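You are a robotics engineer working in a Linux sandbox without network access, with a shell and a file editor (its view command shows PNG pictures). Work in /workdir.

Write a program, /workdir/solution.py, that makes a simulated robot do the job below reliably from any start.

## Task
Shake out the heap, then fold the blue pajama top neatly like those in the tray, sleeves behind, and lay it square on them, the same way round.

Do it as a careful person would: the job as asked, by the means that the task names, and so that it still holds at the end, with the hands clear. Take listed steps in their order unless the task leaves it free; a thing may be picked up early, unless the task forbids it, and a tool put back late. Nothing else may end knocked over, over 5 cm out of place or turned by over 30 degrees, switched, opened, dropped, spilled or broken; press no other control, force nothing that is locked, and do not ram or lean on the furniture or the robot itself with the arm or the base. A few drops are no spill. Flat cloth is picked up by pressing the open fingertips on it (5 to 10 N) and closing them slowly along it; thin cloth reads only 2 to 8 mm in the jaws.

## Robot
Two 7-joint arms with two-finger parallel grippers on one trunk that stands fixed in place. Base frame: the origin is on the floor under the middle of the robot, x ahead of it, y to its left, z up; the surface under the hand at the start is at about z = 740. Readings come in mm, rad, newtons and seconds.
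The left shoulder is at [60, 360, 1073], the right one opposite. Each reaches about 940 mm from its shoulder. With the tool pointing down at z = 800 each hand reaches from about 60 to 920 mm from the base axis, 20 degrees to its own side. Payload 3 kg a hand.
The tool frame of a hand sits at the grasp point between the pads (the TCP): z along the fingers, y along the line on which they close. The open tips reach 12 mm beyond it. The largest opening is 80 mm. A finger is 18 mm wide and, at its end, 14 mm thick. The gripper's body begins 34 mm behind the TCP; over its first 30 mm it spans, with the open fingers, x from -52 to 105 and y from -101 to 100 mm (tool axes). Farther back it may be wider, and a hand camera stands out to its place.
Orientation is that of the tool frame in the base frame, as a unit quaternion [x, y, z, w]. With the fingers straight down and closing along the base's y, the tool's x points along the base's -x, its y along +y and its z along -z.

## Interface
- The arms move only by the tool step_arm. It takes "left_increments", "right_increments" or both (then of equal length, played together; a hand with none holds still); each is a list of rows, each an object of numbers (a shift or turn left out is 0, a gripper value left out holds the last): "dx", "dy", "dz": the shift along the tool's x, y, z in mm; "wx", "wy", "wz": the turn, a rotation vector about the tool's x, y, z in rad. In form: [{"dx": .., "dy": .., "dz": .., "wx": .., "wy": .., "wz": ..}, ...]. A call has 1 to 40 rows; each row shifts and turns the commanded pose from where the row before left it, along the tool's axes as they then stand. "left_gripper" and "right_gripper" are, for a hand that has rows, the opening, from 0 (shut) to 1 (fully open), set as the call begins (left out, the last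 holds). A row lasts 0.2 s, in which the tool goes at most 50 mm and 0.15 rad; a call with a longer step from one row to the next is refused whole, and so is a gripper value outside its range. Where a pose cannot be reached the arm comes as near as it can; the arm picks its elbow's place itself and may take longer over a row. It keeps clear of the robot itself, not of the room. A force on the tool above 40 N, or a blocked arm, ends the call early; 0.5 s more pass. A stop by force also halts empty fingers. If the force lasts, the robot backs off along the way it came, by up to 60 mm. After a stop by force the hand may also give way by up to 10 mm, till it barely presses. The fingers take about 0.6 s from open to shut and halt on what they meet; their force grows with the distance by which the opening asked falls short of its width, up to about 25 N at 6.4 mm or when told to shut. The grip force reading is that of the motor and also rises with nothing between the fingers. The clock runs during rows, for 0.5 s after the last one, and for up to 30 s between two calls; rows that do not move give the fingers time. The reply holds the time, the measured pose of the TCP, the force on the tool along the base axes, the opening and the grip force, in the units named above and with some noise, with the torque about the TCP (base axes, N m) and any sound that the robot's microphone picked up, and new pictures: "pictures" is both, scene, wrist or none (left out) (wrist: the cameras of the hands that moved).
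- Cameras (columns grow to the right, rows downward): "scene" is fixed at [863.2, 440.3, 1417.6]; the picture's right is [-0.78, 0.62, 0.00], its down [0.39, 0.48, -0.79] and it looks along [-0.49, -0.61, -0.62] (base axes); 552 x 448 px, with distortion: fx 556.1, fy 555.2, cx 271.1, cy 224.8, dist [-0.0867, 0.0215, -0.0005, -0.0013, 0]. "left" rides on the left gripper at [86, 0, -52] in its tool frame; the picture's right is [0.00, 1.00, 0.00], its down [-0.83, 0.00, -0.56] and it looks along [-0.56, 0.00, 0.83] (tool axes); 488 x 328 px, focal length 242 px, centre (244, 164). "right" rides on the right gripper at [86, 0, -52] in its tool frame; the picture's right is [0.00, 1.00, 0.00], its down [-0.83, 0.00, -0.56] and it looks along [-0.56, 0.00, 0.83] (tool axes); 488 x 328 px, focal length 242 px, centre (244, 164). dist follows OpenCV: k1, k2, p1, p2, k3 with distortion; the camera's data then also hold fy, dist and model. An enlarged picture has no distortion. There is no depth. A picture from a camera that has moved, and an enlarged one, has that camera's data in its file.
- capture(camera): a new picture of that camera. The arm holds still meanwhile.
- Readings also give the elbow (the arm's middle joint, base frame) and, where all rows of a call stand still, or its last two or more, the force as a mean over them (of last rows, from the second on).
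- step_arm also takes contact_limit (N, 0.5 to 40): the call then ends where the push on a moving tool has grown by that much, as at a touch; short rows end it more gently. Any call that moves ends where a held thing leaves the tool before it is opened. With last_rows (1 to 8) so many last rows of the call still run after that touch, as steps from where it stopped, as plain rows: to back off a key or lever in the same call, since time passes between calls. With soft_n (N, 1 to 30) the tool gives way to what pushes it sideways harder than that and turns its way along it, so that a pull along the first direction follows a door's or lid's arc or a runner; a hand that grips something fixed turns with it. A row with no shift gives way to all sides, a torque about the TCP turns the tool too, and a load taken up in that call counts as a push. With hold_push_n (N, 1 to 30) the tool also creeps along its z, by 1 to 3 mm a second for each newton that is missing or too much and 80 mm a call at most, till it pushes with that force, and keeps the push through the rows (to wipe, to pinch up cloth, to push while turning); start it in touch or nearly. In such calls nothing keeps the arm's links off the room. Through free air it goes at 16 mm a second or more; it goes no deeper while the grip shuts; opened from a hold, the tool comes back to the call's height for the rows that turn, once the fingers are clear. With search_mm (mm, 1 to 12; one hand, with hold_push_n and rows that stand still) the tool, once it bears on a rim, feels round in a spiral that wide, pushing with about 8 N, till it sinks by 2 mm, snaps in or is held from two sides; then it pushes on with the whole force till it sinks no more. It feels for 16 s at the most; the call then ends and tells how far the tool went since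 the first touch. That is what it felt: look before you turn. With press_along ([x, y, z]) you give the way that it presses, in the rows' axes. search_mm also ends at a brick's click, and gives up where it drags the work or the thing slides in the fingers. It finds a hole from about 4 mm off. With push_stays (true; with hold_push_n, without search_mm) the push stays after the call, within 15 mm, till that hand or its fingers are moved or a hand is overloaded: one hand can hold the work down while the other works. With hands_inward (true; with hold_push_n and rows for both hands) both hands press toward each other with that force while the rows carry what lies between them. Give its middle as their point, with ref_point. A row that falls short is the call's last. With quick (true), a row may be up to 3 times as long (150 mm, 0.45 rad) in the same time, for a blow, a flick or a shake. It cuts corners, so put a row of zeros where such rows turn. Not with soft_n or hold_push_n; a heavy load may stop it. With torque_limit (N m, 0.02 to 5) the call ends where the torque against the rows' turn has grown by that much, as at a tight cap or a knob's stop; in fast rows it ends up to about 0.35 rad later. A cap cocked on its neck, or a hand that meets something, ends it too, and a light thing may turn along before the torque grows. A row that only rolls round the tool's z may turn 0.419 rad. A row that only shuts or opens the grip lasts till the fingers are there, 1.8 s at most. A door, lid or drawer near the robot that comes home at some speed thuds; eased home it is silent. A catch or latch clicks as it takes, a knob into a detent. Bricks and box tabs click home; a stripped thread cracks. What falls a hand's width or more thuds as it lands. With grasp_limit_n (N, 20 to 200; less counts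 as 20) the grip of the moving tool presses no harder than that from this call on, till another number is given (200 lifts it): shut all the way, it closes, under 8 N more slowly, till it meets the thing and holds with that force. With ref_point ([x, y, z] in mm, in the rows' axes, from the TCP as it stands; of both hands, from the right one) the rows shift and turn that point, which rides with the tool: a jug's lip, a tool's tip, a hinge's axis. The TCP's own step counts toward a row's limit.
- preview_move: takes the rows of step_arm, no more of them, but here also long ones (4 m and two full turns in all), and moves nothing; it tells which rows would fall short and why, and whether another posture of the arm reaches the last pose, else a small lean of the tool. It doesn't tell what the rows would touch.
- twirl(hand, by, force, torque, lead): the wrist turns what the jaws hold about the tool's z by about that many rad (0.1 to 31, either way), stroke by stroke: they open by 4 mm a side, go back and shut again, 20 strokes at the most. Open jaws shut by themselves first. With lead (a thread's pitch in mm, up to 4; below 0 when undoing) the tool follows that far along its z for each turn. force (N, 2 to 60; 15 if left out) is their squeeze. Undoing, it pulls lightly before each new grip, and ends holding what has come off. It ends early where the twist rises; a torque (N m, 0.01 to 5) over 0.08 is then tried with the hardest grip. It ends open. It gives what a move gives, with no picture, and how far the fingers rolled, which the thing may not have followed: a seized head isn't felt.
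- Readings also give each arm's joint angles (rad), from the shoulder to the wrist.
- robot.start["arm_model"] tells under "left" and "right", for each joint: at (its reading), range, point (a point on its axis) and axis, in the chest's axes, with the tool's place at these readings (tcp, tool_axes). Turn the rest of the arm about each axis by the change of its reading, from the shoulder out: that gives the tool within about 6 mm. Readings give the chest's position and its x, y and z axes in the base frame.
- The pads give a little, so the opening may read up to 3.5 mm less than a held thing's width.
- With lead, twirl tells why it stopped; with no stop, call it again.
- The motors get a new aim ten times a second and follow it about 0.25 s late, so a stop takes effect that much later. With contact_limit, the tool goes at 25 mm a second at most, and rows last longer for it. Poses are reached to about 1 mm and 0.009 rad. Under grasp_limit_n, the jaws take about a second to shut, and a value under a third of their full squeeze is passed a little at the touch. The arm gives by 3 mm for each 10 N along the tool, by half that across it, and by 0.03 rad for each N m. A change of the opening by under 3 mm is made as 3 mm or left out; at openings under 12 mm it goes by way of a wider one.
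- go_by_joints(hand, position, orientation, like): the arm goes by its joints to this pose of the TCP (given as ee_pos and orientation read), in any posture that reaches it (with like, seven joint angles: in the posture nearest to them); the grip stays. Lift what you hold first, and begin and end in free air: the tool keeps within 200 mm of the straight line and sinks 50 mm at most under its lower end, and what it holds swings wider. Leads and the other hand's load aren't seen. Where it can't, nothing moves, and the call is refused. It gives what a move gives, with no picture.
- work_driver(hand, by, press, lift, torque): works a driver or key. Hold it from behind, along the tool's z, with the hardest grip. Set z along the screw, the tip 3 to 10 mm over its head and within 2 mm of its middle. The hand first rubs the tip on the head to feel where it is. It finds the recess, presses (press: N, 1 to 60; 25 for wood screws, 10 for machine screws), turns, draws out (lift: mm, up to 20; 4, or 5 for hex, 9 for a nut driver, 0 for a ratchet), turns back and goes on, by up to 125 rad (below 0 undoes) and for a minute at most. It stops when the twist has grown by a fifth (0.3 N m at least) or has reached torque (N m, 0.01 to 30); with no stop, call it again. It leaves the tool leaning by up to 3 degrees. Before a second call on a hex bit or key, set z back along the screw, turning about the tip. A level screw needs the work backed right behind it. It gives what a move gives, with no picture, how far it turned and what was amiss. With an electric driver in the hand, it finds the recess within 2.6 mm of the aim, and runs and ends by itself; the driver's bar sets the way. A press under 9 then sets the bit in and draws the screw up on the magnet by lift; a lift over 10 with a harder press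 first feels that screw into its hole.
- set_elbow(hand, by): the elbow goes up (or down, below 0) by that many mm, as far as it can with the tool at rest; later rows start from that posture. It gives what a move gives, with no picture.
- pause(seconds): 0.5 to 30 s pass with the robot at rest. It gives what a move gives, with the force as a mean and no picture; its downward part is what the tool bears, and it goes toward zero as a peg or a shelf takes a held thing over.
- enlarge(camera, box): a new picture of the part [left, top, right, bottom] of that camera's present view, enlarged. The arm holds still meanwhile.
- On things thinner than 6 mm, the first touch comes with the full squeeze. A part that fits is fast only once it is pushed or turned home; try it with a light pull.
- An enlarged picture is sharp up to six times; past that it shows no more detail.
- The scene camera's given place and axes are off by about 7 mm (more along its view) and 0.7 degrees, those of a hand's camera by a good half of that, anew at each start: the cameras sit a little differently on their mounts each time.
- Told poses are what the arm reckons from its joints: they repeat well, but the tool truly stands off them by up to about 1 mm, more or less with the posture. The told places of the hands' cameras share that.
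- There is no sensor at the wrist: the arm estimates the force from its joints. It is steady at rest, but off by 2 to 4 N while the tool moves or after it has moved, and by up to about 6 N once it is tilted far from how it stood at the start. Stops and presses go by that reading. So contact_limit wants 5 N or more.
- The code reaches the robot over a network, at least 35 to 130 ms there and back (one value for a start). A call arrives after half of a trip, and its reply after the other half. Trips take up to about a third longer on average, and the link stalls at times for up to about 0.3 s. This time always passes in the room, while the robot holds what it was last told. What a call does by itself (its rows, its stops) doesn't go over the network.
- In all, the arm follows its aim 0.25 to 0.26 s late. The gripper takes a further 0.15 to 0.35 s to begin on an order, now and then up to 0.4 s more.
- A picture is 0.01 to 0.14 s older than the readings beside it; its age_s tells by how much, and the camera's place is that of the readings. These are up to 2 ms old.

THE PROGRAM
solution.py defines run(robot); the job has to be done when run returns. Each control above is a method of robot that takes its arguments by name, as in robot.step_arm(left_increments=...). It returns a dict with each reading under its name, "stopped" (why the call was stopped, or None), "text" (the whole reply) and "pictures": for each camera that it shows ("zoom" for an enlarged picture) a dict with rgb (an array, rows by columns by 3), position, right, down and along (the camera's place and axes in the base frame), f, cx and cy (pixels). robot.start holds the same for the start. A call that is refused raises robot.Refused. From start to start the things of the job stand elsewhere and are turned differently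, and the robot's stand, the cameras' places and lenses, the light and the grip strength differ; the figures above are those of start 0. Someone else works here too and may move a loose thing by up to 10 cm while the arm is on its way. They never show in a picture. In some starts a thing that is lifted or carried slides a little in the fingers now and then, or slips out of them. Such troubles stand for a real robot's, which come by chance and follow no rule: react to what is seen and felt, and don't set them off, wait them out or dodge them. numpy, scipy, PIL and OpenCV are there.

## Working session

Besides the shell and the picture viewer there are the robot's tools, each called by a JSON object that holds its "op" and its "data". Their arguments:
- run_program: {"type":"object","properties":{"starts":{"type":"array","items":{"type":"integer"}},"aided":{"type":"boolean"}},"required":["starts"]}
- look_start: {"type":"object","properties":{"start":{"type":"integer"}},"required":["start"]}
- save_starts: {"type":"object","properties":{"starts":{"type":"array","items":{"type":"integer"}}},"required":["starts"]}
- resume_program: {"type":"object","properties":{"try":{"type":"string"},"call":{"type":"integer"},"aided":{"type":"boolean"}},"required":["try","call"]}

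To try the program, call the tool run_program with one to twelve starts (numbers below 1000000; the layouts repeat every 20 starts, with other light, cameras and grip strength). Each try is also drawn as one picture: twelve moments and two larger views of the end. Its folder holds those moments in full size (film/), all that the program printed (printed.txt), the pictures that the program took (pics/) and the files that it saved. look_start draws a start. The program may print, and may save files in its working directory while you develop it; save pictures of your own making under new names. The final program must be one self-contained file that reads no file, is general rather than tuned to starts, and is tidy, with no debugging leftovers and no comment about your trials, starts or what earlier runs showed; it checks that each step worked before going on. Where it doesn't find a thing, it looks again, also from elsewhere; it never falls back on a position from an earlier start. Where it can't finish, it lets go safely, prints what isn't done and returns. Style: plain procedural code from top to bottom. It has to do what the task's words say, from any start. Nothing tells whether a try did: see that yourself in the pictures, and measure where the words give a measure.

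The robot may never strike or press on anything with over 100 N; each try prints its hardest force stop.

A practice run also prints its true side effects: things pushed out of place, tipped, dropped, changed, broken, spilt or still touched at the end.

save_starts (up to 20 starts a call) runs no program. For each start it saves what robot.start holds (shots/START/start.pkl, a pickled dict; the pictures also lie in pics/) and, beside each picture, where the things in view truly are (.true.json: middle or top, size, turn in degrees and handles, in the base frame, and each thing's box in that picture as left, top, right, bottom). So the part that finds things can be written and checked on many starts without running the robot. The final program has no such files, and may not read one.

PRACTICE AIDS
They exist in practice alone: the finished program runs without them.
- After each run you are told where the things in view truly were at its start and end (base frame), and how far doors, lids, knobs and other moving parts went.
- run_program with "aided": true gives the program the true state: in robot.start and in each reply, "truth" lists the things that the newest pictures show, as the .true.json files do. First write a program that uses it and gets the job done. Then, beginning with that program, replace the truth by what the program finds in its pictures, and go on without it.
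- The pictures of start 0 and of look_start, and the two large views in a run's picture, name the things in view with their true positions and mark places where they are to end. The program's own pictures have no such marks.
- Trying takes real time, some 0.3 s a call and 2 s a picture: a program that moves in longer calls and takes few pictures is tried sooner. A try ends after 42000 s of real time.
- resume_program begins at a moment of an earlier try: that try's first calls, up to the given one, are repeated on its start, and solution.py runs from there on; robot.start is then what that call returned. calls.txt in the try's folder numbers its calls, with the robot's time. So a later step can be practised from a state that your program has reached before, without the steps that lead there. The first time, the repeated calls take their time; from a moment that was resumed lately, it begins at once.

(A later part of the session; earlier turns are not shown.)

```bash
cd /workdir && cat src/a_head.py src/b_move.py
```

```text
"""Shake out the blue pajama top, fold it and lay it on the pile in the tray.

Lengths are in mm and angles in degrees. A hand's pose is [x, y, z, yaw, lean_x, lean_y]:
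at yaw 0 the fingers close along the base's y, and the lean tells which way they point.
A garment's frame is (origin, heading): u runs from the collar to the hem, v across.
"""
import cv2
import numpy as np
from scipy import ndimage, optimize, spatial
from scipy.spatial.transform import Rotation

HANDS = ("left", "right")
SIDE = {"left": 1, "right": -1}
SHOULDER = {hand: np.array([60.0, 360.0 * SIDE[hand], 1073.0]) for hand in HANDS}
REACH = 932.0
FINGERTIP = 14.0
HANDS_APART = 120.0
FINGERS_DOWN = np.diag([-1.0, 1.0, -1.0])
TABLE_Z = 740.0
PILE_RIM = 6.0  # how far the pile's outline lies outside the rectangle that is measured on it

# Balls (x, y, z, radius, berth) that cover a gripper with its camera, in the tool frame, and the
# forearm, from the wrist joint back (x) and to the left (y). The berth is what the robot keeps
# clear around them; where it lacks that room, it swings an elbow out wide.
HAND_BALLS = np.array([[0, -72, -64, 34, 36], [0, 72, -64, 34, 36], [0, 0, -72, 48, 32], [84, 0, -55, 26, 15],
                       [62, 0, -122, 26, 15], [0, 0, -135, 50, 36], [0, 0, -195, 52, 41], [0, 0, -242, 52, 30]])
FOREARM_BALLS = np.array([[0, 0, 0, 52, 48], [0, 80, 0, 55, 0], [90, 0, 0, 30, 58], [100, 80, 0, 35, 0],
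                          [180, 30, 0, 55, 42], [270, 0, 0, 60, 50], [370, 0, 0, 110, 20]])
RADII, BERTHS = np.vstack([HAND_BALLS, FOREARM_BALLS])[:, 3:].T
COLUMN_BALLS = np.array([[0, 0, 0, 110], [0, 0, -130, 90], [0, 0, -250, 90]])

# The map of the table as seen from above.
CELL = 2.0
MAP_X = np.arange(120.0, 1100.0, CELL)
MAP_Y = np.arange(-800.0, 700.0, CELL)
MAP_XY = np.stack(np.meshgrid(MAP_X, MAP_Y, indexing="ij"), -1)

# The cut of the top: half of its outline (u, v) when it lies flat.
LENGTH = 431.0
HALF_WIDTH = 158.0
OUTLINE = {
    "yoke": [(16, 0), (13, 28), (0, 53), (17, 72), (42, 135)],
    "sleeve": [(42, 135), (103, 247), (180, 201), (173, 161)],
    "side": [(200, HALF_WIDTH), (LENGTH, HALF_WIDTH)],
    "hem": [(LENGTH, HALF_WIDTH), (LENGTH, 0)],
}
PRINT_ASIDE = -14.0
LEEWAY = {"hem": 18, "side": 12, "yoke": 14}
WORKING_ROOM = np.array([(0, 53), (42, 135), (103, 220), (260, 190), (LENGTH - 30, 190), (LENGTH, 160)])
CUFF_GRIP = np.array([110.0, 205.0])
HEM_GRIP = np.array([LENGTH - 16, HALF_WIDTH - 16])

# The robot's latest readings, and what it has seen of the pile and the table.
NOW = {}
SCENE = {}


# ---------------------------------------------------------------- geometry

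def unit(angle):
    return np.array([np.cos(np.radians(angle)), np.sin(np.radians(angle))])


def heading(vector):
    return float(np.degrees(np.arctan2(vector[1], vector[0])))


def wrap(angle, period=360.0):
    return (angle + period / 2) % period - period / 2


def to_base(frame, uv):
    return frame[0] + np.asarray(uv, float) @ np.array([unit(frame[1]), unit(frame[1] + 90)])


def to_frame(frame, xy):
    return (np.asarray(xy, float) - frame[0]) @ np.array([unit(frame[1]), unit(frame[1] + 90)]).T


def along_line(corners, spacing=6.0):
    """Evenly spaced points on a polyline."""
    corners = np.asarray(corners, float)
    run_length = np.r_[0, np.cumsum(np.linalg.norm(np.diff(corners, axis=0), axis=1))]
    at = np.arange(spacing / 2, run_length[-1], spacing)
    return np.stack([np.interp(at, run_length, corners[:, i]) for i in (0, 1)], -1)


# ---------------------------------------------------------------- moving

def lean_matrix(lean):
    lean = np.asarray(lean, float)
    turn = np.stack([lean[..., 1], -lean[..., 0], np.zeros(lean.shape[:-1])], -1)
    return Rotation.from_rotvec(turn, degrees=True).as_matrix()


def tool_axes(pose):
    pose = np.asarray(pose, float)
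    yaw = Rotation.from_rotvec(pose[..., 3:4] * [0, 0, 1], degrees=True).as_matrix()
    return lean_matrix(pose[..., 4:]) @ yaw @ FINGERS_DOWN


def pose_of(hand):
    axes = Rotation.from_quat(NOW[hand + "_orientation"]).as_matrix()
    lean = np.degrees(np.arccos(np.clip(-axes[2, 2], -1, 1))) * unit(heading(axes[:, 2]))
    yaw = heading(-(lean_matrix(lean).T @ axes)[:, 0])
    return np.array([*NOW[hand + "_ee_pos"], wrap(yaw + 70 * SIDE[hand]) - 70 * SIDE[hand], *lean])


def shifted(poses, shift):
    return {hand: pose + np.r_[shift, 0, 0, 0] for hand, pose in poses.items()}


def raised(poses, by):
    return shifted(poses, [0, 0, by])


def backed_off(pose):
    """The pose from which a hand comes down to a pinch."""
    return np.concatenate([pose[..., :3] + [0, 0, 50] - 70 * tool_axes(pose)[..., 2], pose[..., 3:]], -1)


def normed(vectors):
    return vectors / np.linalg.norm(vectors, axis=-1, keepdims=True)


def beyond(value, limit, scale):
    return (np.maximum((value - limit) / scale, 0)) ** 2


def arm_shape(hand, poses):
    """For each pose, with the elbow up: the balls that cover the arm, and how hard the pose is on its joints."""
    axes = tool_axes(poses)
    fingers = axes[..., 2]
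    flange = poses[:, :3] - 207 * fingers - SHOULDER[hand]
    axle = normed(np.cross([0, 0, 1], flange))
    for _ in range(2):
        offset = normed(np.cross(fingers, axle))
        wrist = flange - 88 * offset
        reach = np.linalg.norm(wrist, axis=1, keepdims=True)
        bend = 0.21 + np.arccos(np.clip((reach ** 2 + 393 ** 2 - 327 ** 2) / (2 * 393 * reach), -1, 0.99))
        left = normed(np.cross([0, 0, 1], wrist))
        forearm = (np.cos(bend) * wrist + np.sin(bend) * np.cross(left, wrist)) / reach
        bent = np.sum(np.cross(forearm, fingers) * left, 1)
        axle = np.cross(forearm, fingers) + (0.5 - np.minimum(bent, 0))[:, None] * left
    balls = np.hstack([poses[:, None, :3] + HAND_BALLS[:, :3] @ axes.transpose(0, 2, 1),
                       (SHOULDER[hand] + wrist)[:, None] + FOREARM_BALLS[:, :2] @ np.stack([-forearm, normed(axle)], 1)])
    wind = np.degrees(np.arctan2(-np.sum(offset * axes[..., 1], 1), -np.sum(offset * axes[..., 0], 1)))
    rough = poses[:, 3] - np.degrees(np.arctan2(wrist[:, 1], wrist[:, 0]))
    wind = SIDE[hand] * (rough + wrap(wind - rough))
    straight = 1.2 * np.abs(np.sum(fingers * left, 1)) - bent
    strain = [beyond(reach[:, 0], 670, 22), beyond(np.linalg.norm(wrist * [1, 1, 0.6], axis=1), 262, -15),
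              beyond(np.abs(wind + 45), 115, 18), beyond(straight, -0.2, 0.2)]
    return balls, np.stack(strain, 1)


def awkwardness(pairs, floor):
    """For each pair of poses: how near the arms come to their limits, each other, the walls and the floor."""
    (left, left_strain), (right, right_strain) = (arm_shape(hand, pairs[:, i]) for i, hand in enumerate(HANDS))
    room = RADII + BERTHS
    apart = (np.linalg.norm(left[:, :, None] - right[:, None], axis=-1) - room).min(2) - room
    measures = [left_strain, right_strain, beyond(apart, 28, -9)]
    for balls, other in ((left, "right"), (right, "left")):
        column = np.linalg.norm(balls[:, :, None] - SHOULDER[other] - COLUMN_BALLS[:, :3], axis=-1) - COLUMN_BALLS[:, 3]
        off_pile = np.maximum(outside(SCENE["pile"], balls[..., :2]), balls[..., 2] - SCENE["top"])
        height = np.minimum((balls[..., 2] - RADII).min(1) - floor, (off_pile - RADII).min(1))
        measures += [beyond((column.min(2) - room).min(1), 28, -9), beyond(height, 8, -6),
                     beyond((balls[..., 1] + RADII).max(1), SCENE["left"] - 15, 12),
                     beyond((balls[..., 1] - RADII).min(1), SCENE["right"] + 15, -12)]
    return np.column_stack(measures)


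def easy_pose(hand, place, yaw):
    """A pose for one hand by itself: upright, but leaning a little where it is near its shoulder or far from it."""
    arm = np.asarray(place[:2]) - SHOULDER[hand][:2]
    lean = np.interp(np.linalg.norm(arm), [250, 360], [-26, 0])
    lean += np.interp(np.linalg.norm([*arm, place[2] - 850]), [730, 870], [0, 33])
    return np.r_[place, yaw, lean * normed(arm)]


def parked(y=0):
    return {hand: easy_pose(hand, [570, y + 270 * SIDE[hand], 1170], -90 * SIDE[hand]) for hand in HANDS}


def within_reach(pair):
    """A pair of places, drawn in together if one of them lies beyond its arm's reach."""
    for place, hand in zip(pair, HANDS):
        arm = place - SHOULDER[hand]
        excess = np.linalg.norm(arm[:2]) - np.sqrt(REACH ** 2 - arm[2] ** 2)
        pair = pair - max(excess, 0) * np.r_[normed(arm[:2]), 0]
    return pair


def plan_course(places, closing, slack, turning=True):
    """Poses for both hands that pinch at the first pair of places and take the cloth through the others.

    The fingers close along the heading closing, give or take the slack, and then turn with the line
    between the hands. They lean only as far as reach and room demand. None if that can't be done.
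    """
    places = np.array([places[0], *map(within_reach, places[1:])])
    count = len(places)
    turns = turning * np.unwrap([heading(left - right) for left, right in places], period=360)
    floor = np.minimum(places[:, :, 2].min(1), places[count // 2:, :, 2].min())
    level = np.r_[2, 0.15 * (places[1:, :, 2].min(1) < floor[1:] + 15)][:, None]

    def pairs_of(values):
        yaws = values[:, None, :2, None] + (turns - turns[0])[:, None, None]
        leans = values[:, 2:].reshape(-1, count, 2, 2)
        upward = lean_matrix(leans.reshape(-1, 2))[:, :, 2].reshape(-1, count, 2, 3)
        return np.concatenate([places + FINGERTIP * (upward - [0, 0, 1]), yaws, leans], -1)

    def faults(values):
        pairs = pairs_of(values)
        yaws, leans = pairs[..., 3], pairs[..., 4:]
        pitch, roll = (np.sum(leans * np.moveaxis(unit(yaws + turn), 0, -1), -1) for turn in (0, 90))
        parts = [awkwardness(pairs.reshape(-1, 2, 6), np.tile(floor, len(values))),
                 awkwardness(backed_off(pairs[:, 0].reshape(-1, 6)).reshape(-1, 2, 6), floor[0]),
                 leans / 45, np.diff(leans, axis=1) / 20, (pitch - pitch[:, :1]) / 25, roll * level,
                 wrap(yaws[:, 0] + 90 - closing, 180) / slack]
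        return np.hstack([part.reshape(len(values), -1) for part in parts])

    def slopes(values):
        both = faults(values + 0.05 * np.eye(len(values) + 1, len(values)))
        return (both[:-1] - both[-1]).T / 0.05

    choices = [wrap(closing + np.array([90, 270]) + 70 * SIDE[hand]) - 70 * SIDE[hand] for hand in HANDS]
    guesses = [np.r_[left, right, [0, -15, 0, 15] * count] for left in choices[0] for right in choices[1]]
    fits = [optimize.least_squares(lambda values: faults(values[None])[0], guess, slopes,
                                   ftol=0.003, max_nfev=40, x_scale=10.0) for guess in guesses]
    pairs = pairs_of(min(fits, key=lambda fit: fit.cost).x[None])[0]
    note("plan", awkwardness(pairs, floor).max(), np.unravel_index(awkwardness(pairs, floor).argmax(), awkwardness(pairs, floor).shape), pairs[0])
    return [dict(zip(HANDS, pair)) for pair in pairs] if awkwardness(pairs, floor).max() < 13 else None


def play(robot, paths, grip=None, **settings):
    """One step_arm call that takes each hand through its poses; returns why it stopped, or None."""
    for hand, path in paths.items():
        path = np.array([pose_of(hand), *path])
        axes = tool_axes(path)
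        shifts = np.einsum("nij,ni->nj", axes[:-1], np.diff(path[:, :3], axis=0))
        turns = Rotation.from_matrix(axes[:-1].transpose(0, 2, 1) @ axes[1:]).as_rotvec()
        settings[hand + "_increments"] = [dict(zip(("dx", "dy", "dz", "wx", "wy", "wz"), row))
                                          for row in np.round(np.hstack([shifts, turns]), 5).tolist()]
        if grip is not None:
            settings[hand + "_gripper"] = grip / 80.0
    NOW.update(robot.step_arm(**settings))
    return NOW["stopped"]


def hold_still(robot, hands, rows, **settings):
    return play(robot, {hand: [pose_of(hand)] * rows for hand in hands}, **settings)


def rows_through(waypoints, step):
    paths = {hand: [pose_of(hand)] for hand in waypoints[0]}
    for goal in waypoints:
        changes = [goal[hand] - path[-1] for hand, path in paths.items()]
        count = max(max(np.linalg.norm(c[:3]) / step, np.linalg.norm(c[3:]) / 7.5) for c in changes)
        for hand, path in paths.items():
            path.extend(np.linspace(path[-1], goal[hand], int(count) + 2)[1:])
    return {hand: path[1:] for hand, path in paths.items()}


def cramped(hand, poses):
    """Whether these poses take the elbow near a wall, or near where one may be."""
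    elbows = arm_shape(hand, np.array(poses))[0][:, -1]
    return (SIDE[hand] * (SCENE.get(hand, 0) - elbows[:, 1])).min() < 190


def keep_elbow_up(robot, hand):
    pose = pose_of(hand)
    wrist = arm_shape(hand, pose[None])[0][0, len(HAND_BALLS)] - SHOULDER[hand]
    outward = (NOW[hand + "_elbow"] - SHOULDER[hand])[:2] @ unit(heading(wrist) + 90 * SIDE[hand])
    if not -60 < outward < (15 if cramped(hand, [pose]) else 60) and NOW[hand + "_joint angles"][5] > 0.6:
        NOW.update(robot.set_elbow(hand=hand, by=200))


def move(robot, *waypoints, step=42.0, **settings):
    """Take the hands through the waypoints, keeping the elbows up; raises RuntimeError if they don't get there."""
    paths = rows_through(waypoints, step)
    while any(paths.values()):
        rows = 5 if any(cramped(hand, path[:24]) for hand, path in paths.items()) else 24
        part = {hand: path[:rows] for hand, path in paths.items()}
        stopped = play(robot, part, **settings)
        if stopped:
            raise RuntimeError(stopped)
        for hand, path in part.items():
            if np.linalg.norm(pose_of(hand)[:3] - path[-1][:3]) > 20:
                raise RuntimeError(f"the {hand} hand fell short of its goal")
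            keep_elbow_up(robot, hand)
        paths = {hand: path[rows:] for hand, path in paths.items()}


def press(robot, hands, push):
    """Let the fingertips creep down till they bear on something with this force; returns how that force reads."""
    reading = push + float(np.clip(np.mean([NOW[hand + "_contact_force"][2] for hand in hands]), -2, 2.5))
    for _ in range(12):
        hold_still(robot, hands, 3, hold_push_n=reading)
        if all(NOW[hand + "_contact_force"][2] > reading - 2.3 for hand in hands):
            return reading
    raise RuntimeError("the fingertips touched nothing")
```

```bash
cd /workdir && cat src/c_see.py src/d_look.py
```

```text
# ---------------------------------------------------------------- seeing

def project(picture, points):
    ray = np.asarray(points, float) - picture["position"]
    depth = np.maximum(ray @ picture["along"], 1.0)
    return np.stack([picture["cx"] + picture["f"] * (ray @ picture["right"]) / depth,
                     picture["cy"] + picture["f"] * (ray @ picture["down"]) / depth], -1)


def top_view(picture, z):
    """A hand camera's picture drawn on the map at height z, and where on the map it has a free view."""
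    pixels = project(picture, np.dstack([MAP_XY, np.full(MAP_XY.shape[:2], z)])).astype(np.float32)
    column, row = pixels[..., 0], pixels[..., 1]
    rows, columns = picture["rgb"].shape[:2]
    seen = (column > 1) & (column < columns - 2) & (row > 1) & (row < rows - 2)
    seen &= (row - picture["cy"]) / picture["f"] < 0.25  # the fingers fill the picture's foot
    rgb = cv2.remap(cv2.GaussianBlur(picture["rgb"], (0, 0), 0.7), column, row, cv2.INTER_LINEAR)
    return rgb.astype(np.float32), seen


def is_blue(rgb):
    return (rgb[..., 2] > 1.13 * rgb[..., 0] + 2) & (rgb[..., 1] > 1.04 * rgb[..., 0])


def red_patch(picture, z):
    """The largest red patch of a picture on the map, and whether it is wholly in view."""
    rgb, seen = top_view(picture, z)
    tint = rgb / np.median(picture["rgb"][:220].reshape(-1, 3), axis=0)
    patch = largest_patch((tint[..., 0] > 1.4 * tint[..., 1]) & (tint[..., 2] > 0.8 * tint[..., 1])
                          & (tint[..., 0] > 0.42) & seen)
    return patch, bool(seen[ndimage.binary_dilation(patch, iterations=2)].all())


def largest_patch(mask):
    labels, count = ndimage.label(ndimage.binary_opening(mask))
    if count == 0:
        return np.zeros_like(mask)
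    return ndimage.binary_fill_holes(labels == 1 + np.argmax(np.bincount(labels.ravel())[1:]))


def area(mask):
    return float(mask.sum()) * CELL ** 2


def border(mask):
    """The outline of a patch on the map, as points in order."""
    contours, _ = cv2.findContours(mask.astype(np.uint8), cv2.RETR_EXTERNAL, cv2.CHAIN_APPROX_NONE)
    cells = max(contours, key=len)[:, 0]
    return MAP_XY[cells[:, 1], cells[:, 0]]


def sample(image, xy):
    cells = (np.asarray(xy, float).reshape(-1, 2) - MAP_XY[0, 0]) / CELL
    return ndimage.map_coordinates(np.asarray(image, np.float32), cells.T, order=1, mode="nearest")


def map_cloth(pictures, z):
    """The blue top on the map, with the yellow chest print that it encloses; None if the pictures don't show it."""
    covered = np.ones(MAP_XY.shape[:2], bool)
    in_view = np.zeros_like(covered)
    yellow = np.zeros_like(covered)
    for picture in pictures:
        rgb, seen = top_view(picture, z)
        covered &= is_blue(rgb) | ~seen
        yellow |= (rgb[..., 1] > 1.25 * rgb[..., 2]) & seen
        in_view |= seen
    mask = largest_patch(ndimage.binary_closing(covered & in_view, iterations=2))
    if area(mask) < 4000:
        return None
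    depth = ndimage.distance_transform_edt(mask) - ndimage.distance_transform_edt(~mask)
    return {"mask": mask, "depth": (depth * CELL).astype(np.float32), "border": border(mask),
            "middle": MAP_XY[mask].mean(0), "z": z, "print": yellow & mask,
            "whole": bool(in_view[ndimage.binary_dilation(mask, iterations=3)].all())}


def fit_cut(cloth):
    """The frame in which the top's cut agrees best with the cloth's outline."""
    half = np.vstack([along_line(part) for part in OUTLINE.values()])
    points = np.vstack([half, half[::-1] * [1, -1]])
    step, reach = 3 * CELL, 48
    near_edge = np.exp(-0.5 * (cloth["depth"][::3, ::3] / 8) ** 2)
    near_edge = np.pad(near_edge, reach).astype(np.float32)
    inside = np.pad(cloth["mask"][::3, ::3], reach).astype(np.float32)
    centre = np.array([LENGTH / 2, 0])
    best = (-1.0, None)
    for angle in range(0, 360, 3):
        cells = np.round(to_base((0, angle), points - centre) / step).astype(np.int32) + reach
        line = np.zeros((2 * reach + 1,) * 2, np.float32)
        np.add.at(line, (cells[:, 0], cells[:, 1]), 1 / len(cells))
        shape = cv2.fillPoly(np.zeros_like(line), [cells[:, ::-1].copy()], 1 / float(inside.sum()))
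        score = cv2.matchTemplate(near_edge, line, cv2.TM_CCORR) + cv2.matchTemplate(inside, shape, cv2.TM_CCORR)
        if score.max() > best[0]:
            i, j = np.unravel_index(score.argmax(), score.shape)
            best = (score.max(), (MAP_XY[3 * i, 3 * j], angle))
    middle, angle = best[1]
    return settle(cloth, (to_base((middle, angle), -centre), angle), points)


def settle(cloth, frame, points, scale=8.0):
    """Shift and turn a frame a little so that these (u, v) come to lie on the cloth's edge."""
    centre = points.mean(0)

    def misses(p):
        return sample(cloth["depth"], to_base((p[:2], p[2]), points - centre)).astype(float)

    def slopes(p):
        return np.stack([misses(p + nudge) - misses(p - nudge) for nudge in 0.5 * np.eye(3)], -1)

    fit = optimize.least_squares(misses, np.r_[to_base(frame, centre), frame[1]], slopes, loss="arctan", f_scale=scale).x
    return to_base((fit[:2], fit[2]), -centre), wrap(fit[2])


def refit(cloth, frame, side):
    """The top's frame when only this side of it still lies spread."""
    points = np.vstack([along_line(OUTLINE[part]) * [1, half] for part in ("yoke", "side", "hem") for half in (1, -1)])
    points = points[points[:, 1] * side > -60]
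    return settle(cloth, settle(cloth, frame, points, 30.0), points)


def agreement(cloth, frame, part, sides=(1, -1)):
    """The share of a part of the cut's outline that the cloth's edge follows."""
    points = np.vstack([along_line(OUTLINE[part]) * [1, side] for side in sides])
    return float(np.mean(np.abs(sample(cloth["depth"], to_base(frame, points))) < LEEWAY[part]))


def sleeve_share(cloth, frame, side):
    """How much of a spread sleeve's area lies outside the body on this side."""
    u, v = to_frame(frame, MAP_XY[cloth["mask"]]).T
    return area((side * v > HALF_WIDTH + 8) & (u < 230)) / 6000


def face_up(cloth):
    return area(cloth["print"]) > 1200


def centred(cloth, packet):
    """Whether the top's front shows in the middle of the packet, going by the chest print below the collar."""
    return face_up(cloth) and abs(to_frame(packet["frame"], MAP_XY[cloth["print"]].mean(0))[1] - PRINT_ASIDE) < 22


def mismatch(cloth, picture, spot):
    """The share of the cloth around a spot, flat or puffed up, on which a new picture and the map disagree."""
    shares = []
    for puff in (0, 12):
        rgb, seen = top_view(picture, cloth["z"] + puff)
        seen &= np.linalg.norm(MAP_XY - spot, axis=-1) < 60
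        blue = is_blue(rgb) | cloth["print"]
        shares.append(area((blue ^ cloth["mask"]) & seen) / max(area((blue | cloth["mask"]) & seen), 1))
    return min(shares)


def outside(packet, points):
    """How far the points lie outside a folded garment's rectangle."""
    uv = to_frame((packet["middle"], packet["frame"][1]), points)
    return (np.abs(uv) - [packet["length"] / 2, packet["width"] / 2]).max(-1)


def map_pile(pictures):
    """The top garment of the pile, from two views: its frame, its size and the height of its outline; or None."""
    rays = []
    for picture in pictures:
        patch, whole = red_patch(picture, TABLE_Z)
        if area(patch) < 20000 or not whole:
            return None
        foot = MAP_XY[patch].mean(0)
        rays.append((foot, (picture["position"][:2] - foot) / (picture["position"][2] - TABLE_Z)))
    slant = rays[0][1] - rays[1][1]
    z = TABLE_Z + float(np.clip((rays[1][0] - rays[0][0]) @ slant / (slant @ slant), 10, 150))
    patch, _ = red_patch(pictures[-1], z)
    middle, _, angle = cv2.minAreaRect(border(patch).astype(np.float32))
    frames = [(np.array(middle), angle + turn) for turn in (0, 90, 180, 270)]
    return {**measure_packet(patch, max(frames, key=lambda frame: neck_depth(patch, frame))[1]), "z": z}


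def neck_depth(mask, frame):
    """How far the middle of the patch's low-u end lies behind the two collar tips."""
    u, v = to_frame(frame, MAP_XY[mask]).T
    return u[np.abs(v) < 15].min() - max(u[v > 25].min(), u[v < -25].min())


def measure_packet(mask, angle):
    """The rectangle of a folded garment whose u runs roughly along angle, and what sticks out of it."""
    points = MAP_XY[mask]
    frame = (points.mean(0), angle)
    for _ in range(3):
        u, v = to_frame(frame, points).T
        at = np.linspace(u.min() + 0.22 * np.ptp(u), u.max() - 0.1 * np.ptp(u), 21)
        edges = np.array([[v[np.abs(u - a) < 2].min(), v[np.abs(u - a) < 2].max()] for a in at])
        slope = np.median((edges[10:] - edges[:-10]).mean(1)) / (at[10] - at[0])
        frame = (frame[0], frame[1] + np.degrees(np.arctan(slope)))
    low, high = np.median(edges, axis=0)
    frame = (to_base(frame, [u.min(), (low + high) / 2]), wrap(frame[1]))
    u, v = to_frame(frame, points).T
    ends = [u[np.abs(v - a) < 2].max() for a in np.linspace(-0.4, 0.4, 17) * (high - low)]
    length = float(np.median(ends))
    return {"frame": frame, "middle": to_base(frame, [length / 2, 0]), "length": length, "width": float(high - low),
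            "excess": float(max(np.abs(v).max() - (high - low) / 2, u.max() - length)),
            "fill": area(mask) / (length * (high - low))}


def lies_ready(cloth, frame):
    """Whether the top lies flat and face down, turned so that the hands can fold it."""
    flat = all(agreement(cloth, frame, part) > 0.65 for part in LEEWAY)
    return flat and not face_up(cloth) and 40 < SIDE[SCENE["tray side"]] * frame[1] < 92


def neat_frame(cloth, frame, folds):
    """The top's frame, found anew, if it lies as it should after so many folds; else None."""
    pile, side = SCENE["pile"], SIDE[SCENE["tray side"]]
    if folds == 0:
        frame = fit_cut(cloth)
        return frame if lies_ready(cloth, frame) else None
    if folds == 1:
        frame = refit(cloth, frame, -side)
        folded_in = (side * to_frame(frame, cloth["border"])[:, 1]).max() < pile["width"] / 2 + 33
        note("half", frame, (side * to_frame(frame, cloth["border"])[:, 1]).max())
        return frame if folded_in and agreement(cloth, frame, "side", [-side]) > 0.5 else None
    packet = measure_packet(cloth["mask"], frame[1])
    note("strip" if folds == 2 else "packet", packet)
    right_length = packet["length"] > LENGTH - 30 if folds == 2 else -26 < packet["length"] - pile["length"] < 18
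    right_width = abs(packet["width"] - pile["width"]) < 32
    return packet["frame"] if right_length and right_width and packet["excess"] < 25 else None


def table_edge(picture, start, direction):
    """The first straight edge that runs across the table, going from start in this direction."""
    rgb, seen = top_view(picture, TABLE_Z)
    uv = np.stack(np.meshgrid(np.arange(0, 440, 2), np.arange(-150, 150, 2), indexing="ij"), -1)
    points = to_base((start, direction), uv)
    shade = np.stack([np.log(sample(rgb[..., i], points) + 10).reshape(uv.shape[:2]) for i in range(3)], -1)
    change = np.percentile(np.abs(shade[4:] - shade[:-4]).max(-1), 35, axis=1)
    ends = (change > 0.13) | (sample(seen, points).reshape(uv.shape[:2])[4:].mean(1) < 0.7)
    return to_base((start, direction), [2 * np.argmax(np.r_[ends, True]) + 4, 0])



# ---------------------------------------------------------------- looking

def close_up(robot, hand, picture, points):
    """An enlarged picture of the part of a hand camera's view that holds these points."""
    pixels = project(picture, points)
    rows, columns = picture["rgb"].shape[:2]
    low = np.clip(pixels.min(0) - 12, 0, [columns - 60, rows - 60])
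    high = np.clip(pixels.max(0) + 12, low + 60, [columns, rows])
    return robot.enlarge(camera=hand, box=[int(value) for value in (*low, *high)])["pictures"]["zoom"]


def ground(spots):
    """The height of what the cloth lies on at these spots: the pile or the table."""
    return np.where(outside(SCENE["pile"], spots) < 35, SCENE["top"], TABLE_Z)


def look_at_cloth(robot, near, thickness=4):
    """Map the top with both hand cameras from above, from other places too if it isn't wholly in view."""
    others = [(560, 0), (560, 200), (560, -200)]
    cloth = None
    for _ in range(4):
        x, y = np.clip(near, [480, -130], [560, 130])
        poses = {hand: np.array([x, y + 165 * SIDE[hand], 1170, -90 * SIDE[hand], 0,
                                 np.clip((near[1] - y) / 9, -20, 20) + 8 * SIDE[hand]]) for hand in HANDS}
        move(robot, poses, grip=80)
        pictures = {hand: robot.capture(camera=hand)["pictures"][hand] for hand in HANDS}
        cloth = map_cloth([pictures[hand] for hand in HANDS], TABLE_Z + thickness)
        if cloth and (cloth["whole"] or np.linalg.norm(cloth["middle"] - near) < 5):
            z = ground(cloth["middle"]) + thickness
            edge = np.c_[cloth["border"], np.full(len(cloth["border"]), z)]
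            cloth = map_cloth([close_up(robot, hand, pictures[hand], edge) for hand in HANDS], z) or cloth
            break
        near = cloth["middle"] if cloth else others.pop() if others else near
    if cloth is None or cloth["middle"][0] < SCENE["edge"]:
        raise RuntimeError("the blue top is nowhere to be seen on the table")
    return cloth


def picture_over(robot, point, z):
    """A hand camera's picture from above a point, with the other hand out of the way."""
    hand = "left" if point[1] > 0 else "right"
    x = np.clip(point[0] + 60, 400, 620)
    move(robot, {**parked(), hand: np.array([x, point[1], z, 0, (point[0] + 60 - x) / 7 - 26, 0])}, grip=80)
    return robot.capture(camera=hand)["pictures"][hand]


def look_at_pile(robot, near=None):
    """Find the pile and measure it from two places."""
    searches = [(440, -360), (640, -360), (440, 300), (640, 300)]
    while True:
        if near is not None:
            pictures = [picture_over(robot, near + [0, np.sign(near[1]) * dy], 1050) for dy in (-140, 20)]
            pile = map_pile(pictures)
            if pile and pile["fill"] > 0.85:
                return {**pile, "picture": pictures[-1]}
        if not searches:
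            raise RuntimeError("the pile in the tray is nowhere to be seen")
        patch, _ = red_patch(picture_over(robot, searches.pop(0), 1170), TABLE_Z + 40)
        near = MAP_XY[patch].mean(0) if area(patch) > 8000 else None


def look_at_stack(robot):
    """The top on the pile, seen from over two corners: its map, its measures and its overhang.

    The overhang tells how far it reaches past the pile: at the collar, one side, the fold and the other side.
    """
    pile = SCENE["pile"]
    frame, size = (pile["middle"], pile["frame"][1]), np.array([pile["length"], pile["width"]])
    pictures = [picture_over(robot, to_base(frame, 0.3 * size * sign), 1080) for sign in (1, -1)]
    cloth = map_cloth(pictures, pile["z"] + 15)
    if cloth is None or outside(pile, cloth["middle"]) > 0:
        raise RuntimeError("the top is not on the pile")
    around = (np.abs(outside(pile, MAP_XY) - 80) < 50) & (MAP_XY[..., 0] > SCENE["edge"])
    note("bare", [area(red_patch(picture, pile["z"])[0] & around) for picture in pictures])
    if min(area(red_patch(picture, pile["z"])[0] & around) for picture in pictures) > 1200:
        raise RuntimeError("the pile has moved from under the top")
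    packet = measure_packet(cloth["mask"], frame[1])
    uv = to_frame(frame, cloth["border"])
    overhang = np.r_[-uv.min(0), uv.max(0)] - np.r_[size, size] / 2 - PILE_RIM
    note("final", packet, area(cloth["print"]), "off", overhang)
    return cloth, packet, overhang


def feel_height(robot, hand, pile):
    """The height of the pile's top, by a light touch."""
    above = {hand: easy_pose(hand, [*pile["middle"], pile["z"] + 52], heading(pile["middle"] - SHOULDER[hand][:2]))}
    move(robot, raised(above, 25), above, grip=40)
    press(robot, [hand], 7)
    top = pose_of(hand)[2] - FINGERTIP
    move(robot, raised(above, 100))
    return top


def survey(robot):
    """Find the pile, the table's near edge and how far to each side the arms have room."""
    pile = look_at_pile(robot)
    tray_side, free_side = HANDS if pile["middle"][1] > 0 else HANDS[::-1]
    top = feel_height(robot, tray_side, pile)
    beside = pile["middle"] + [0, 190 * SIDE[tray_side]]
    limit = np.clip(table_edge(pile["picture"], beside, 90 * SIDE[tray_side])[1], beside[1] - 90, beside[1] + 90)
    start = np.array([500.0, 250 * SIDE[free_side]])
    picture = picture_over(robot, [440, 280 * SIDE[free_side]], 1170)
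    SCENE.update({"pile": pile, "top": top, "tray side": tray_side, "edge": table_edge(picture, start, 180)[0],
                  tray_side: limit, free_side: table_edge(picture, start, 90 * SIDE[free_side])[1]})
    note("scene", SCENE)
```

```bash
cd /workdir && sed -n 1,310p src/e_work.py
```

```text
# ---------------------------------------------------------------- handling cloth

def holds(hand):
    return 0.5 < NOW[hand + "_finger_gap"] < 22


def at_height(spots, z):
    return np.c_[spots, np.broadcast_to(z, len(spots))]


def left_first(spots):
    """The order in which two spots go to the left and the right hand."""
    return np.argsort(-np.asarray(spots) @ unit(90 + 18 * SIDE[SCENE["tray side"]]))


def swing(start, end):
    """Pairs of places that lead from one pair to another while the line between them turns evenly."""
    spans = [pair[0] - pair[1] for pair in (start, end)]
    turn = wrap(heading(spans[1]) - 90) - wrap(heading(spans[0]) - 90)
    count = int(max(abs(turn) / 25, np.linalg.norm(end - start, axis=1).max() / 150)) + 1
    places = []
    for share in np.arange(1, count + 1) / count:
        span = np.r_[to_base((0, share * turn), spans[0][:2]), share * spans[1][2]]
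        places.append(((1 - share) * start + share * end).mean(0) + np.outer([0.5, -0.5], span))
    return places


def trail(ends, drops, direction, surface, drag):
    """Five pairs of places that trail hanging cloth down onto a surface, in a direction.

    The hands stop over ends; drops tells how far the cloth hangs below each, and drag how far it slides.
    """
    least = min(drops)
    more = np.asarray(drops) - least
    places = []
    for to_go, to_drag, slope in ((1, 1, 90), (0.85, 0.5, 85), (0.5, 0.25, 70), (0.25, 0.25, 45), (0, 0, 0)):
        back = least * to_go + min(drag * to_drag, drag * to_go) + more * (1 - unit(slope)[0])
        height = surface + 25 + (least - 20) * to_go + more * unit(slope)[1]
        places.append(at_height(ends - np.outer(back, unit(direction)), height))
    return places


def leave(place, direction, strokes, sink=0):
    """Two pairs of places: the open fingers stroke the pinched edge out, and rise."""
    stroked = place + np.outer(strokes, np.r_[unit(direction), 0]) - [0, 0, sink]
    return [stroked, stroked + np.outer([35, -35], normed(place[0] - place[1])) + [0, 0, 100]]


def pinch(robot, cloth, poses, opening, thickness):
    """Check from close by that the cloth is still there, press the open fingertips on it and close them along it."""
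    move(robot, {hand: backed_off(pose) for hand, pose in poses.items()}, grip=opening)
    for hand, pose in poses.items():
        if mismatch(cloth, robot.capture(camera=hand)["pictures"][hand], pose[:2]) > 0.38:
            raise RuntimeError("the top no longer lies where it was seen")
    for push in (7, 9, 10):
        move(robot, raised(poses, 25 + thickness), raised(poses, thickness), step=30)
        reading = press(robot, poses, push)
        hold_still(robot, poses, 1, hold_push_n=reading, grip=0)
        poses = {hand: pose + np.r_[5 * normed(cloth["middle"] - pose[:2]), 0, 0, 0, 0]
                 for hand, pose in poses.items() if not holds(hand)}
        if not poses:
            return
        note("miss", *poses)
        opening = min(opening + 12, 70)
        move(robot, raised(poses, 25), step=30, grip=12)
        hold_still(robot, poses, 1, grip=opening)
    raise RuntimeError("the fingers closed on no cloth")


def carry(robot, waypoints, step):
    move(robot, *waypoints, step=step, grip=0)
    if not all(holds(hand) for hand in waypoints[0]):
        raise RuntimeError("the cloth slipped out of the fingers")


def let_go(robot, waypoints, opening):
    hold_still(robot, waypoints[0], 1, grip=opening)
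    move(robot, *waypoints, step=25)


def shake(robot, hands):
    poses = {hand: pose_of(hand) for hand in hands}
    across = 25 * unit(heading(pose_of("left") - pose_of("right")) + 90)
    beats = [[*across, 70], [0, 0, -15]] * 3 + [[0, 0, 0]]
    stopped = play(robot, {hand: [shifted(poses, beat)[hand] for beat in beats] for hand in hands}, quick=True)
    if stopped:
        raise RuntimeError(stopped)


def on_table(spot):
    """The spot, moved in if it is too near the table's edge to pinch there."""
    return np.array([max(spot[0], SCENE["edge"] + 28), spot[1]])


def inside_tip(cloth, tip, inset):
    points = MAP_XY[cloth["mask"]]
    return on_table(tip + inset * unit(heading(points[np.linalg.norm(points - tip, axis=1) < 45].mean(0) - tip)))


def corner_near(cloth, point, outward, inset):
    """A place to pinch: inset from the cloth's tip that points toward the heading outward near the given point."""
    edge = cloth["border"]
    distance = np.linalg.norm(edge - point, axis=1)
    edge = edge[distance < distance.min() + 45]
    return inside_tip(cloth, edge[np.argmax(edge @ unit(outward))], inset)


def edge_spot(cloth, point, outward, inset):
    """A place to pinch: inset from where the line through the point leaves the cloth toward the heading outward."""
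    u, v = to_frame((point, outward), MAP_XY[cloth["mask"]]).T
    return on_table(point + (u[np.abs(v) < np.abs(v).min() + 3].max() - inset) * unit(outward))


def hem_corner(cloth, frame, side):
    return corner_near(cloth, to_base(frame, [LENGTH, side * HALF_WIDTH]), frame[1] + 45 * side, 23)


# ---------------------------------------------------------------- shaking out

def room_left(points):
    """How far the points keep from the tray and from the table's edges."""
    from_walls = np.minimum(SCENE["left"] - points[..., 1], points[..., 1] - SCENE["right"]) - 170
    return np.minimum.reduce([outside(SCENE["pile"], points) - 48, from_walls, points[..., 0] - SCENE["edge"]]).min(-1)


def free_lane():
    """The y nearest to the robot's middle at which the top has room to lie spread."""
    return min(range(-300, 301, 10), key=lambda y: abs(y) - 10 * min(0, room_left(
        np.array([[x, y + dy] for x in (360, 440, 520, 600) for dy in (-230, 0, 230)]))))


def far_or_near(hand, places, far=760):
    distance = np.linalg.norm(places[..., :2] - SHOULDER[hand][:2], axis=-1)
    return np.sum(beyond(distance, np.asarray(far), 35) + beyond(distance, 400, -40), -1)


def plan_spread(grips, drops, direction):
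    """Where to lay the top down flat so that it has room and both hands reach all that they have to.

    grips are the (u, v) that the hands hold, direction is the way it is trailed, from its u axis.
    """
    origins = MAP_XY[::6, ::6].reshape(-1, 1, 2)
    outline = along_line(np.vstack([WORKING_ROOM, WORKING_ROOM[::-1] * [1, -1]]), 20)
    best = (np.inf, None)
    for angle in SIDE[SCENE["tray side"]] * np.arange(48, 86, 3):
        places = trail(to_base((0, angle), grips), drops, angle + direction, TABLE_Z, 50)
        cost = (np.maximum(25 - room_left(origins + to_base((0, angle), outline)), 0) / 10) ** 3
        cost += beyond(abs(angle), 51, 22) + beyond(np.abs(origins[:, 0, 1]), 220, 120)
        for i, hand in enumerate(HANDS):
            side_grip = CUFF_GRIP if SIDE[hand] * angle < 0 else HEM_GRIP
            folding = to_base((0, angle), [side_grip, side_grip * [1, -1], [LENGTH - 15, 70 * SIDE[hand]]])
            needed = origins + [*folding, places[0][i, :2], places[-1][i, :2]]
            cost += far_or_near(hand, needed, [770, 770, 715, 770, 770])
        if cost.min() < best[0]:
            best = (cost.min(), (origins[cost.argmin(), 0], angle))
    return best[1]


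def spread_by(robot, cloth, frame, spots, drops, direction):
    """Pick the top up at two spots, shake it and trail it down flat; returns where, or None if out of reach."""
    order = left_first(spots)
    spots, drops = np.array(spots)[order], np.array(drops)[order]
    grips = to_frame(frame, spots)
    mirror = np.sign(grips[0, 1] - grips[1, 1]) if direction == 0 else -1 if face_up(cloth) else 1
    goal = plan_spread(grips * [1, mirror], drops, direction * mirror)
    way = goal[1] + direction * mirror
    laying = trail(to_base(goal, grips * [1, mirror]), drops, way, TABLE_Z, 50)
    lifting = [at_height(spots, ground(spots) + FINGERTIP), at_height(spots, ground(spots) + 60)]
    lifting += swing(lifting[-1] + [0, 0, 150], at_height(laying[2][:, :2], laying[0][:, 2] + 20))
    course = plan_course(lifting + laying + leave(laying[-1], way, 24), frame[1] + 90, 25)
    note("spread", goal, grips)
    if course is None:
        return None
    pinch(robot, cloth, course[0], 32, 10)
    carry(robot, course[1:-7], 42)
    shake(robot, HANDS)
    carry(robot, course[-7:-6], 42)
    carry(robot, course[-6:-2], 40)
    let_go(robot, course[-2:], 20)
    return to_base(goal, [LENGTH / 2, 0])


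def spread_by_side(robot, cloth, frame):
    """Spread the top by the cuff and the hem corner of the side that lies better, so that it ends face down."""
    side = max((1, -1), key=lambda side: sleeve_share(cloth, frame, side) + 2 * agreement(cloth, frame, "side", [side])
               + 0.3 * side * unit(frame[1] + 90)[0])
    cuff = corner_near(cloth, to_base(frame, [88, side * 222]), frame[1] + 125 * side, 20)
    spots = [cuff, hem_corner(cloth, frame, side)]
    return spread_by(robot, cloth, frame, spots, np.abs(to_frame(frame, spots)[:, 1]) + 235, 90 * side)


def outer_tips(cloth, trailed):
    """The two tips of crumpled cloth that lie farthest apart; of trailed cloth, one is from the end that hung down."""
    edge = cloth["border"][cloth["border"][:, 0] > SCENE["edge"]]
    far = edge[edge[:, 0] >= edge[:, 0].min() + 0.7 * trailed * np.ptp(edge[:, 0])]
    apart = spatial.distance.cdist(edge, far)
    i, j = np.unravel_index(apart.argmax(), apart.shape)
    return np.array(sorted([edge[i], far[j]], key=lambda tip: -tip[1]))


def shake_out_heap(robot, cloth, tips):
    """Take crumpled cloth by two tips, pull it taut in the air, shake it and trail it down; returns where, or None."""
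    spots = np.array([inside_tip(cloth, tip, 24) for tip in tips])
    half = max(np.linalg.norm(tips[0] - tips[1]) / 2 - 30, 95)
    y = free_lane()

    def abreast(x, z):
        return np.array([[x, y + half, z], [x, y - half, z]])

    def held_at(x, z):
        return {hand: easy_pose(hand, place, -90 * SIDE[hand]) for hand, place in zip(HANDS, abreast(x, z))}

    lifting = [at_height(spots, ground(spots) + FINGERTIP), at_height(spots, ground(spots) + 94), abreast(560, 1170)]
    course = plan_course(lifting, heading(tips[0] - tips[1]) - 90, 30)
    if course is None:
        return None
    pinch(robot, cloth, course[0], 50, 25)
    carry(robot, course[1:] + [held_at(560, 1170)], 42)
    for _ in range(3):
        before, half = half, 280
        play(robot, rows_through([held_at(560, 1170)], 10), contact_limit=5)
        half = (pose_of("left")[1] - pose_of("right")[1]) / 2 - 5
        carry(robot, [held_at(560, 1170)], 42)
        if half > 190 or half < before + 6:
            break
    shake(robot, HANDS)
    x = max(SCENE["edge"] + 50, 350)
    laying = [held_at(min(x + 410, 770), 1170), held_at(x + 350, 1090), held_at(x + 300, 1020),
              held_at(x + 20, TABLE_Z + 40)]
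    half -= 10
    carry(robot, laying + [held_at(x, TABLE_Z + 30)], 42)
    let_go(robot, [held_at(x - 20, TABLE_Z + 30), held_at(x - 10, TABLE_Z + 125)], 26)
    return np.array([x + 140, y])


def hang_out(robot, cloth):
    """Lift tangled cloth with one hand by its far tip, shake it and trail it out; returns where."""
    edge = cloth["border"]
    x, y = edge.T
    cost = beyond(y, SCENE["left"] - 200, 20) + beyond(y, SCENE["right"] + 200, -20)
    cost -= x / 50 + np.linalg.norm(edge - cloth["middle"], axis=1) / 25
    costs = {hand: cost + far_or_near(hand, edge[:, None]) - SIDE[hand] * (y - free_lane() / 2) / 300 for hand in HANDS}
    hand = min(HANDS, key=lambda hand: costs[hand].min())
    spot = inside_tip(cloth, edge[costs[hand].argmin()], 20)
    move(robot, parked(np.clip(spot[1] - 100 * SIDE[hand], *sorted([0, -180 * SIDE[hand]]))), grip=80)
    pose = easy_pose(hand, np.r_[spot, ground(spot) + FINGERTIP], heading(spot - SHOULDER[hand][:2]))
    pinch(robot, cloth, {hand: pose}, 44, 25)
    return trail_with_one_hand(robot, hand)


def trail_with_one_hand(robot, hand):
    """Shake the cloth that hangs from one hand and trail it aslant over the middle of the table; returns where."""
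    y, start = free_lane(), pose_of(hand)
    arm = np.array([720, y - 40 * SIDE[hand]]) - SHOULDER[hand][:2]
    far = SHOULDER[hand][:2] + min(np.linalg.norm(arm), 760) * normed(arm)
    near = np.array([max(SCENE["edge"] + 60, 370), y + 190 * SIDE[hand]])
    places = [[*start[:2], max(start[2], 1000)], [*far, 1240], [*near, TABLE_Z + 40], [*near, TABLE_Z + 160]]
    yaws = [start[3]] + [-45 * SIDE[hand]] * 3
    course = [{hand: easy_pose(hand, place, yaw)} for place, yaw in zip(places, yaws)]
    move(robot, {other: pose for other, pose in parked(far[1] / 2 - 80 * SIDE[hand]).items() if other != hand}, grip=80)
    carry(robot, course[:2], 42)
    shake(robot, [hand])
    carry(robot, course[2:3], 42)
    let_go(robot, course[3:], 40)
    return (far + near) / 2


def spread_out(robot, near, folded):
    """Shake the top out till it lies flat and face down; returns its map and frame.

    Where its cut shows, it is spread by two corners. Else it is shaken by two tips; if it is folded
    or stays tangled, it is first hung out twice, which brings out two of its true ends.
    """
    hangs_due, shakes, spreads = (2, 0, 1) if folded else (0, 0, 0)
    for _ in range(12):
        cloth = look_at_cloth(robot, near)
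        frame, size = fit_cut(cloth), area(cloth["mask"])
        hem, body = agreement(cloth, frame, "hem"), agreement(cloth, frame, "side")
        note("state", frame, size, area(cloth["print"]), hem, body, agreement(cloth, frame, "yoke"), hangs_due, shakes, spreads)
        if spreads and lies_ready(cloth, frame):
            return cloth, frame
        likeness = (hem + body + (size > 112000)) * (spreads < 3 and size > 60000)
        side_turned_in = spreads == 1 and body < 0.65 and size > 88000
        half_open = size > 75000
        near = None
        if likeness > 1.0 and abs(frame[1]) < 100 and (face_up(cloth) or side_turned_in):
            near = spread_by_side(robot, cloth, frame)
        if near is None and likeness > 1.3:
            corners = [hem_corner(cloth, frame, side) for side in (1, -1)]
            near = spread_by(robot, cloth, frame, corners, [LENGTH - 15] * 2, 0)
        if near is not None:
            spreads += 1
        elif shakes < 3 and (half_open or not hangs_due):
            near = shake_out_heap(robot, cloth, outer_tips(cloth, half_open or shakes > 0))
            hangs_due, shakes, spreads = 0, shakes + 1, 0
        if near is None:
            near = hang_out(robot, cloth)
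            hangs_due, shakes, spreads = (hangs_due - 1) % 2, 0, 0
    raise RuntimeError("the top would not lie flat")


# ---------------------------------------------------------------- folding

def turn_over(robot, cloth, spots, radii, strokes, inward, opening, thickness):
    """Pinch an edge at two spots and turn it over a crease that lies radii inward of them."""
    order = left_first(spots)
    spots, radii, strokes = spots[order], radii[order] - opening / 2, np.array(strokes)[order]
    places = [at_height(spots + np.outer(radii * (1 - unit(angle)[0]), unit(inward)),
```

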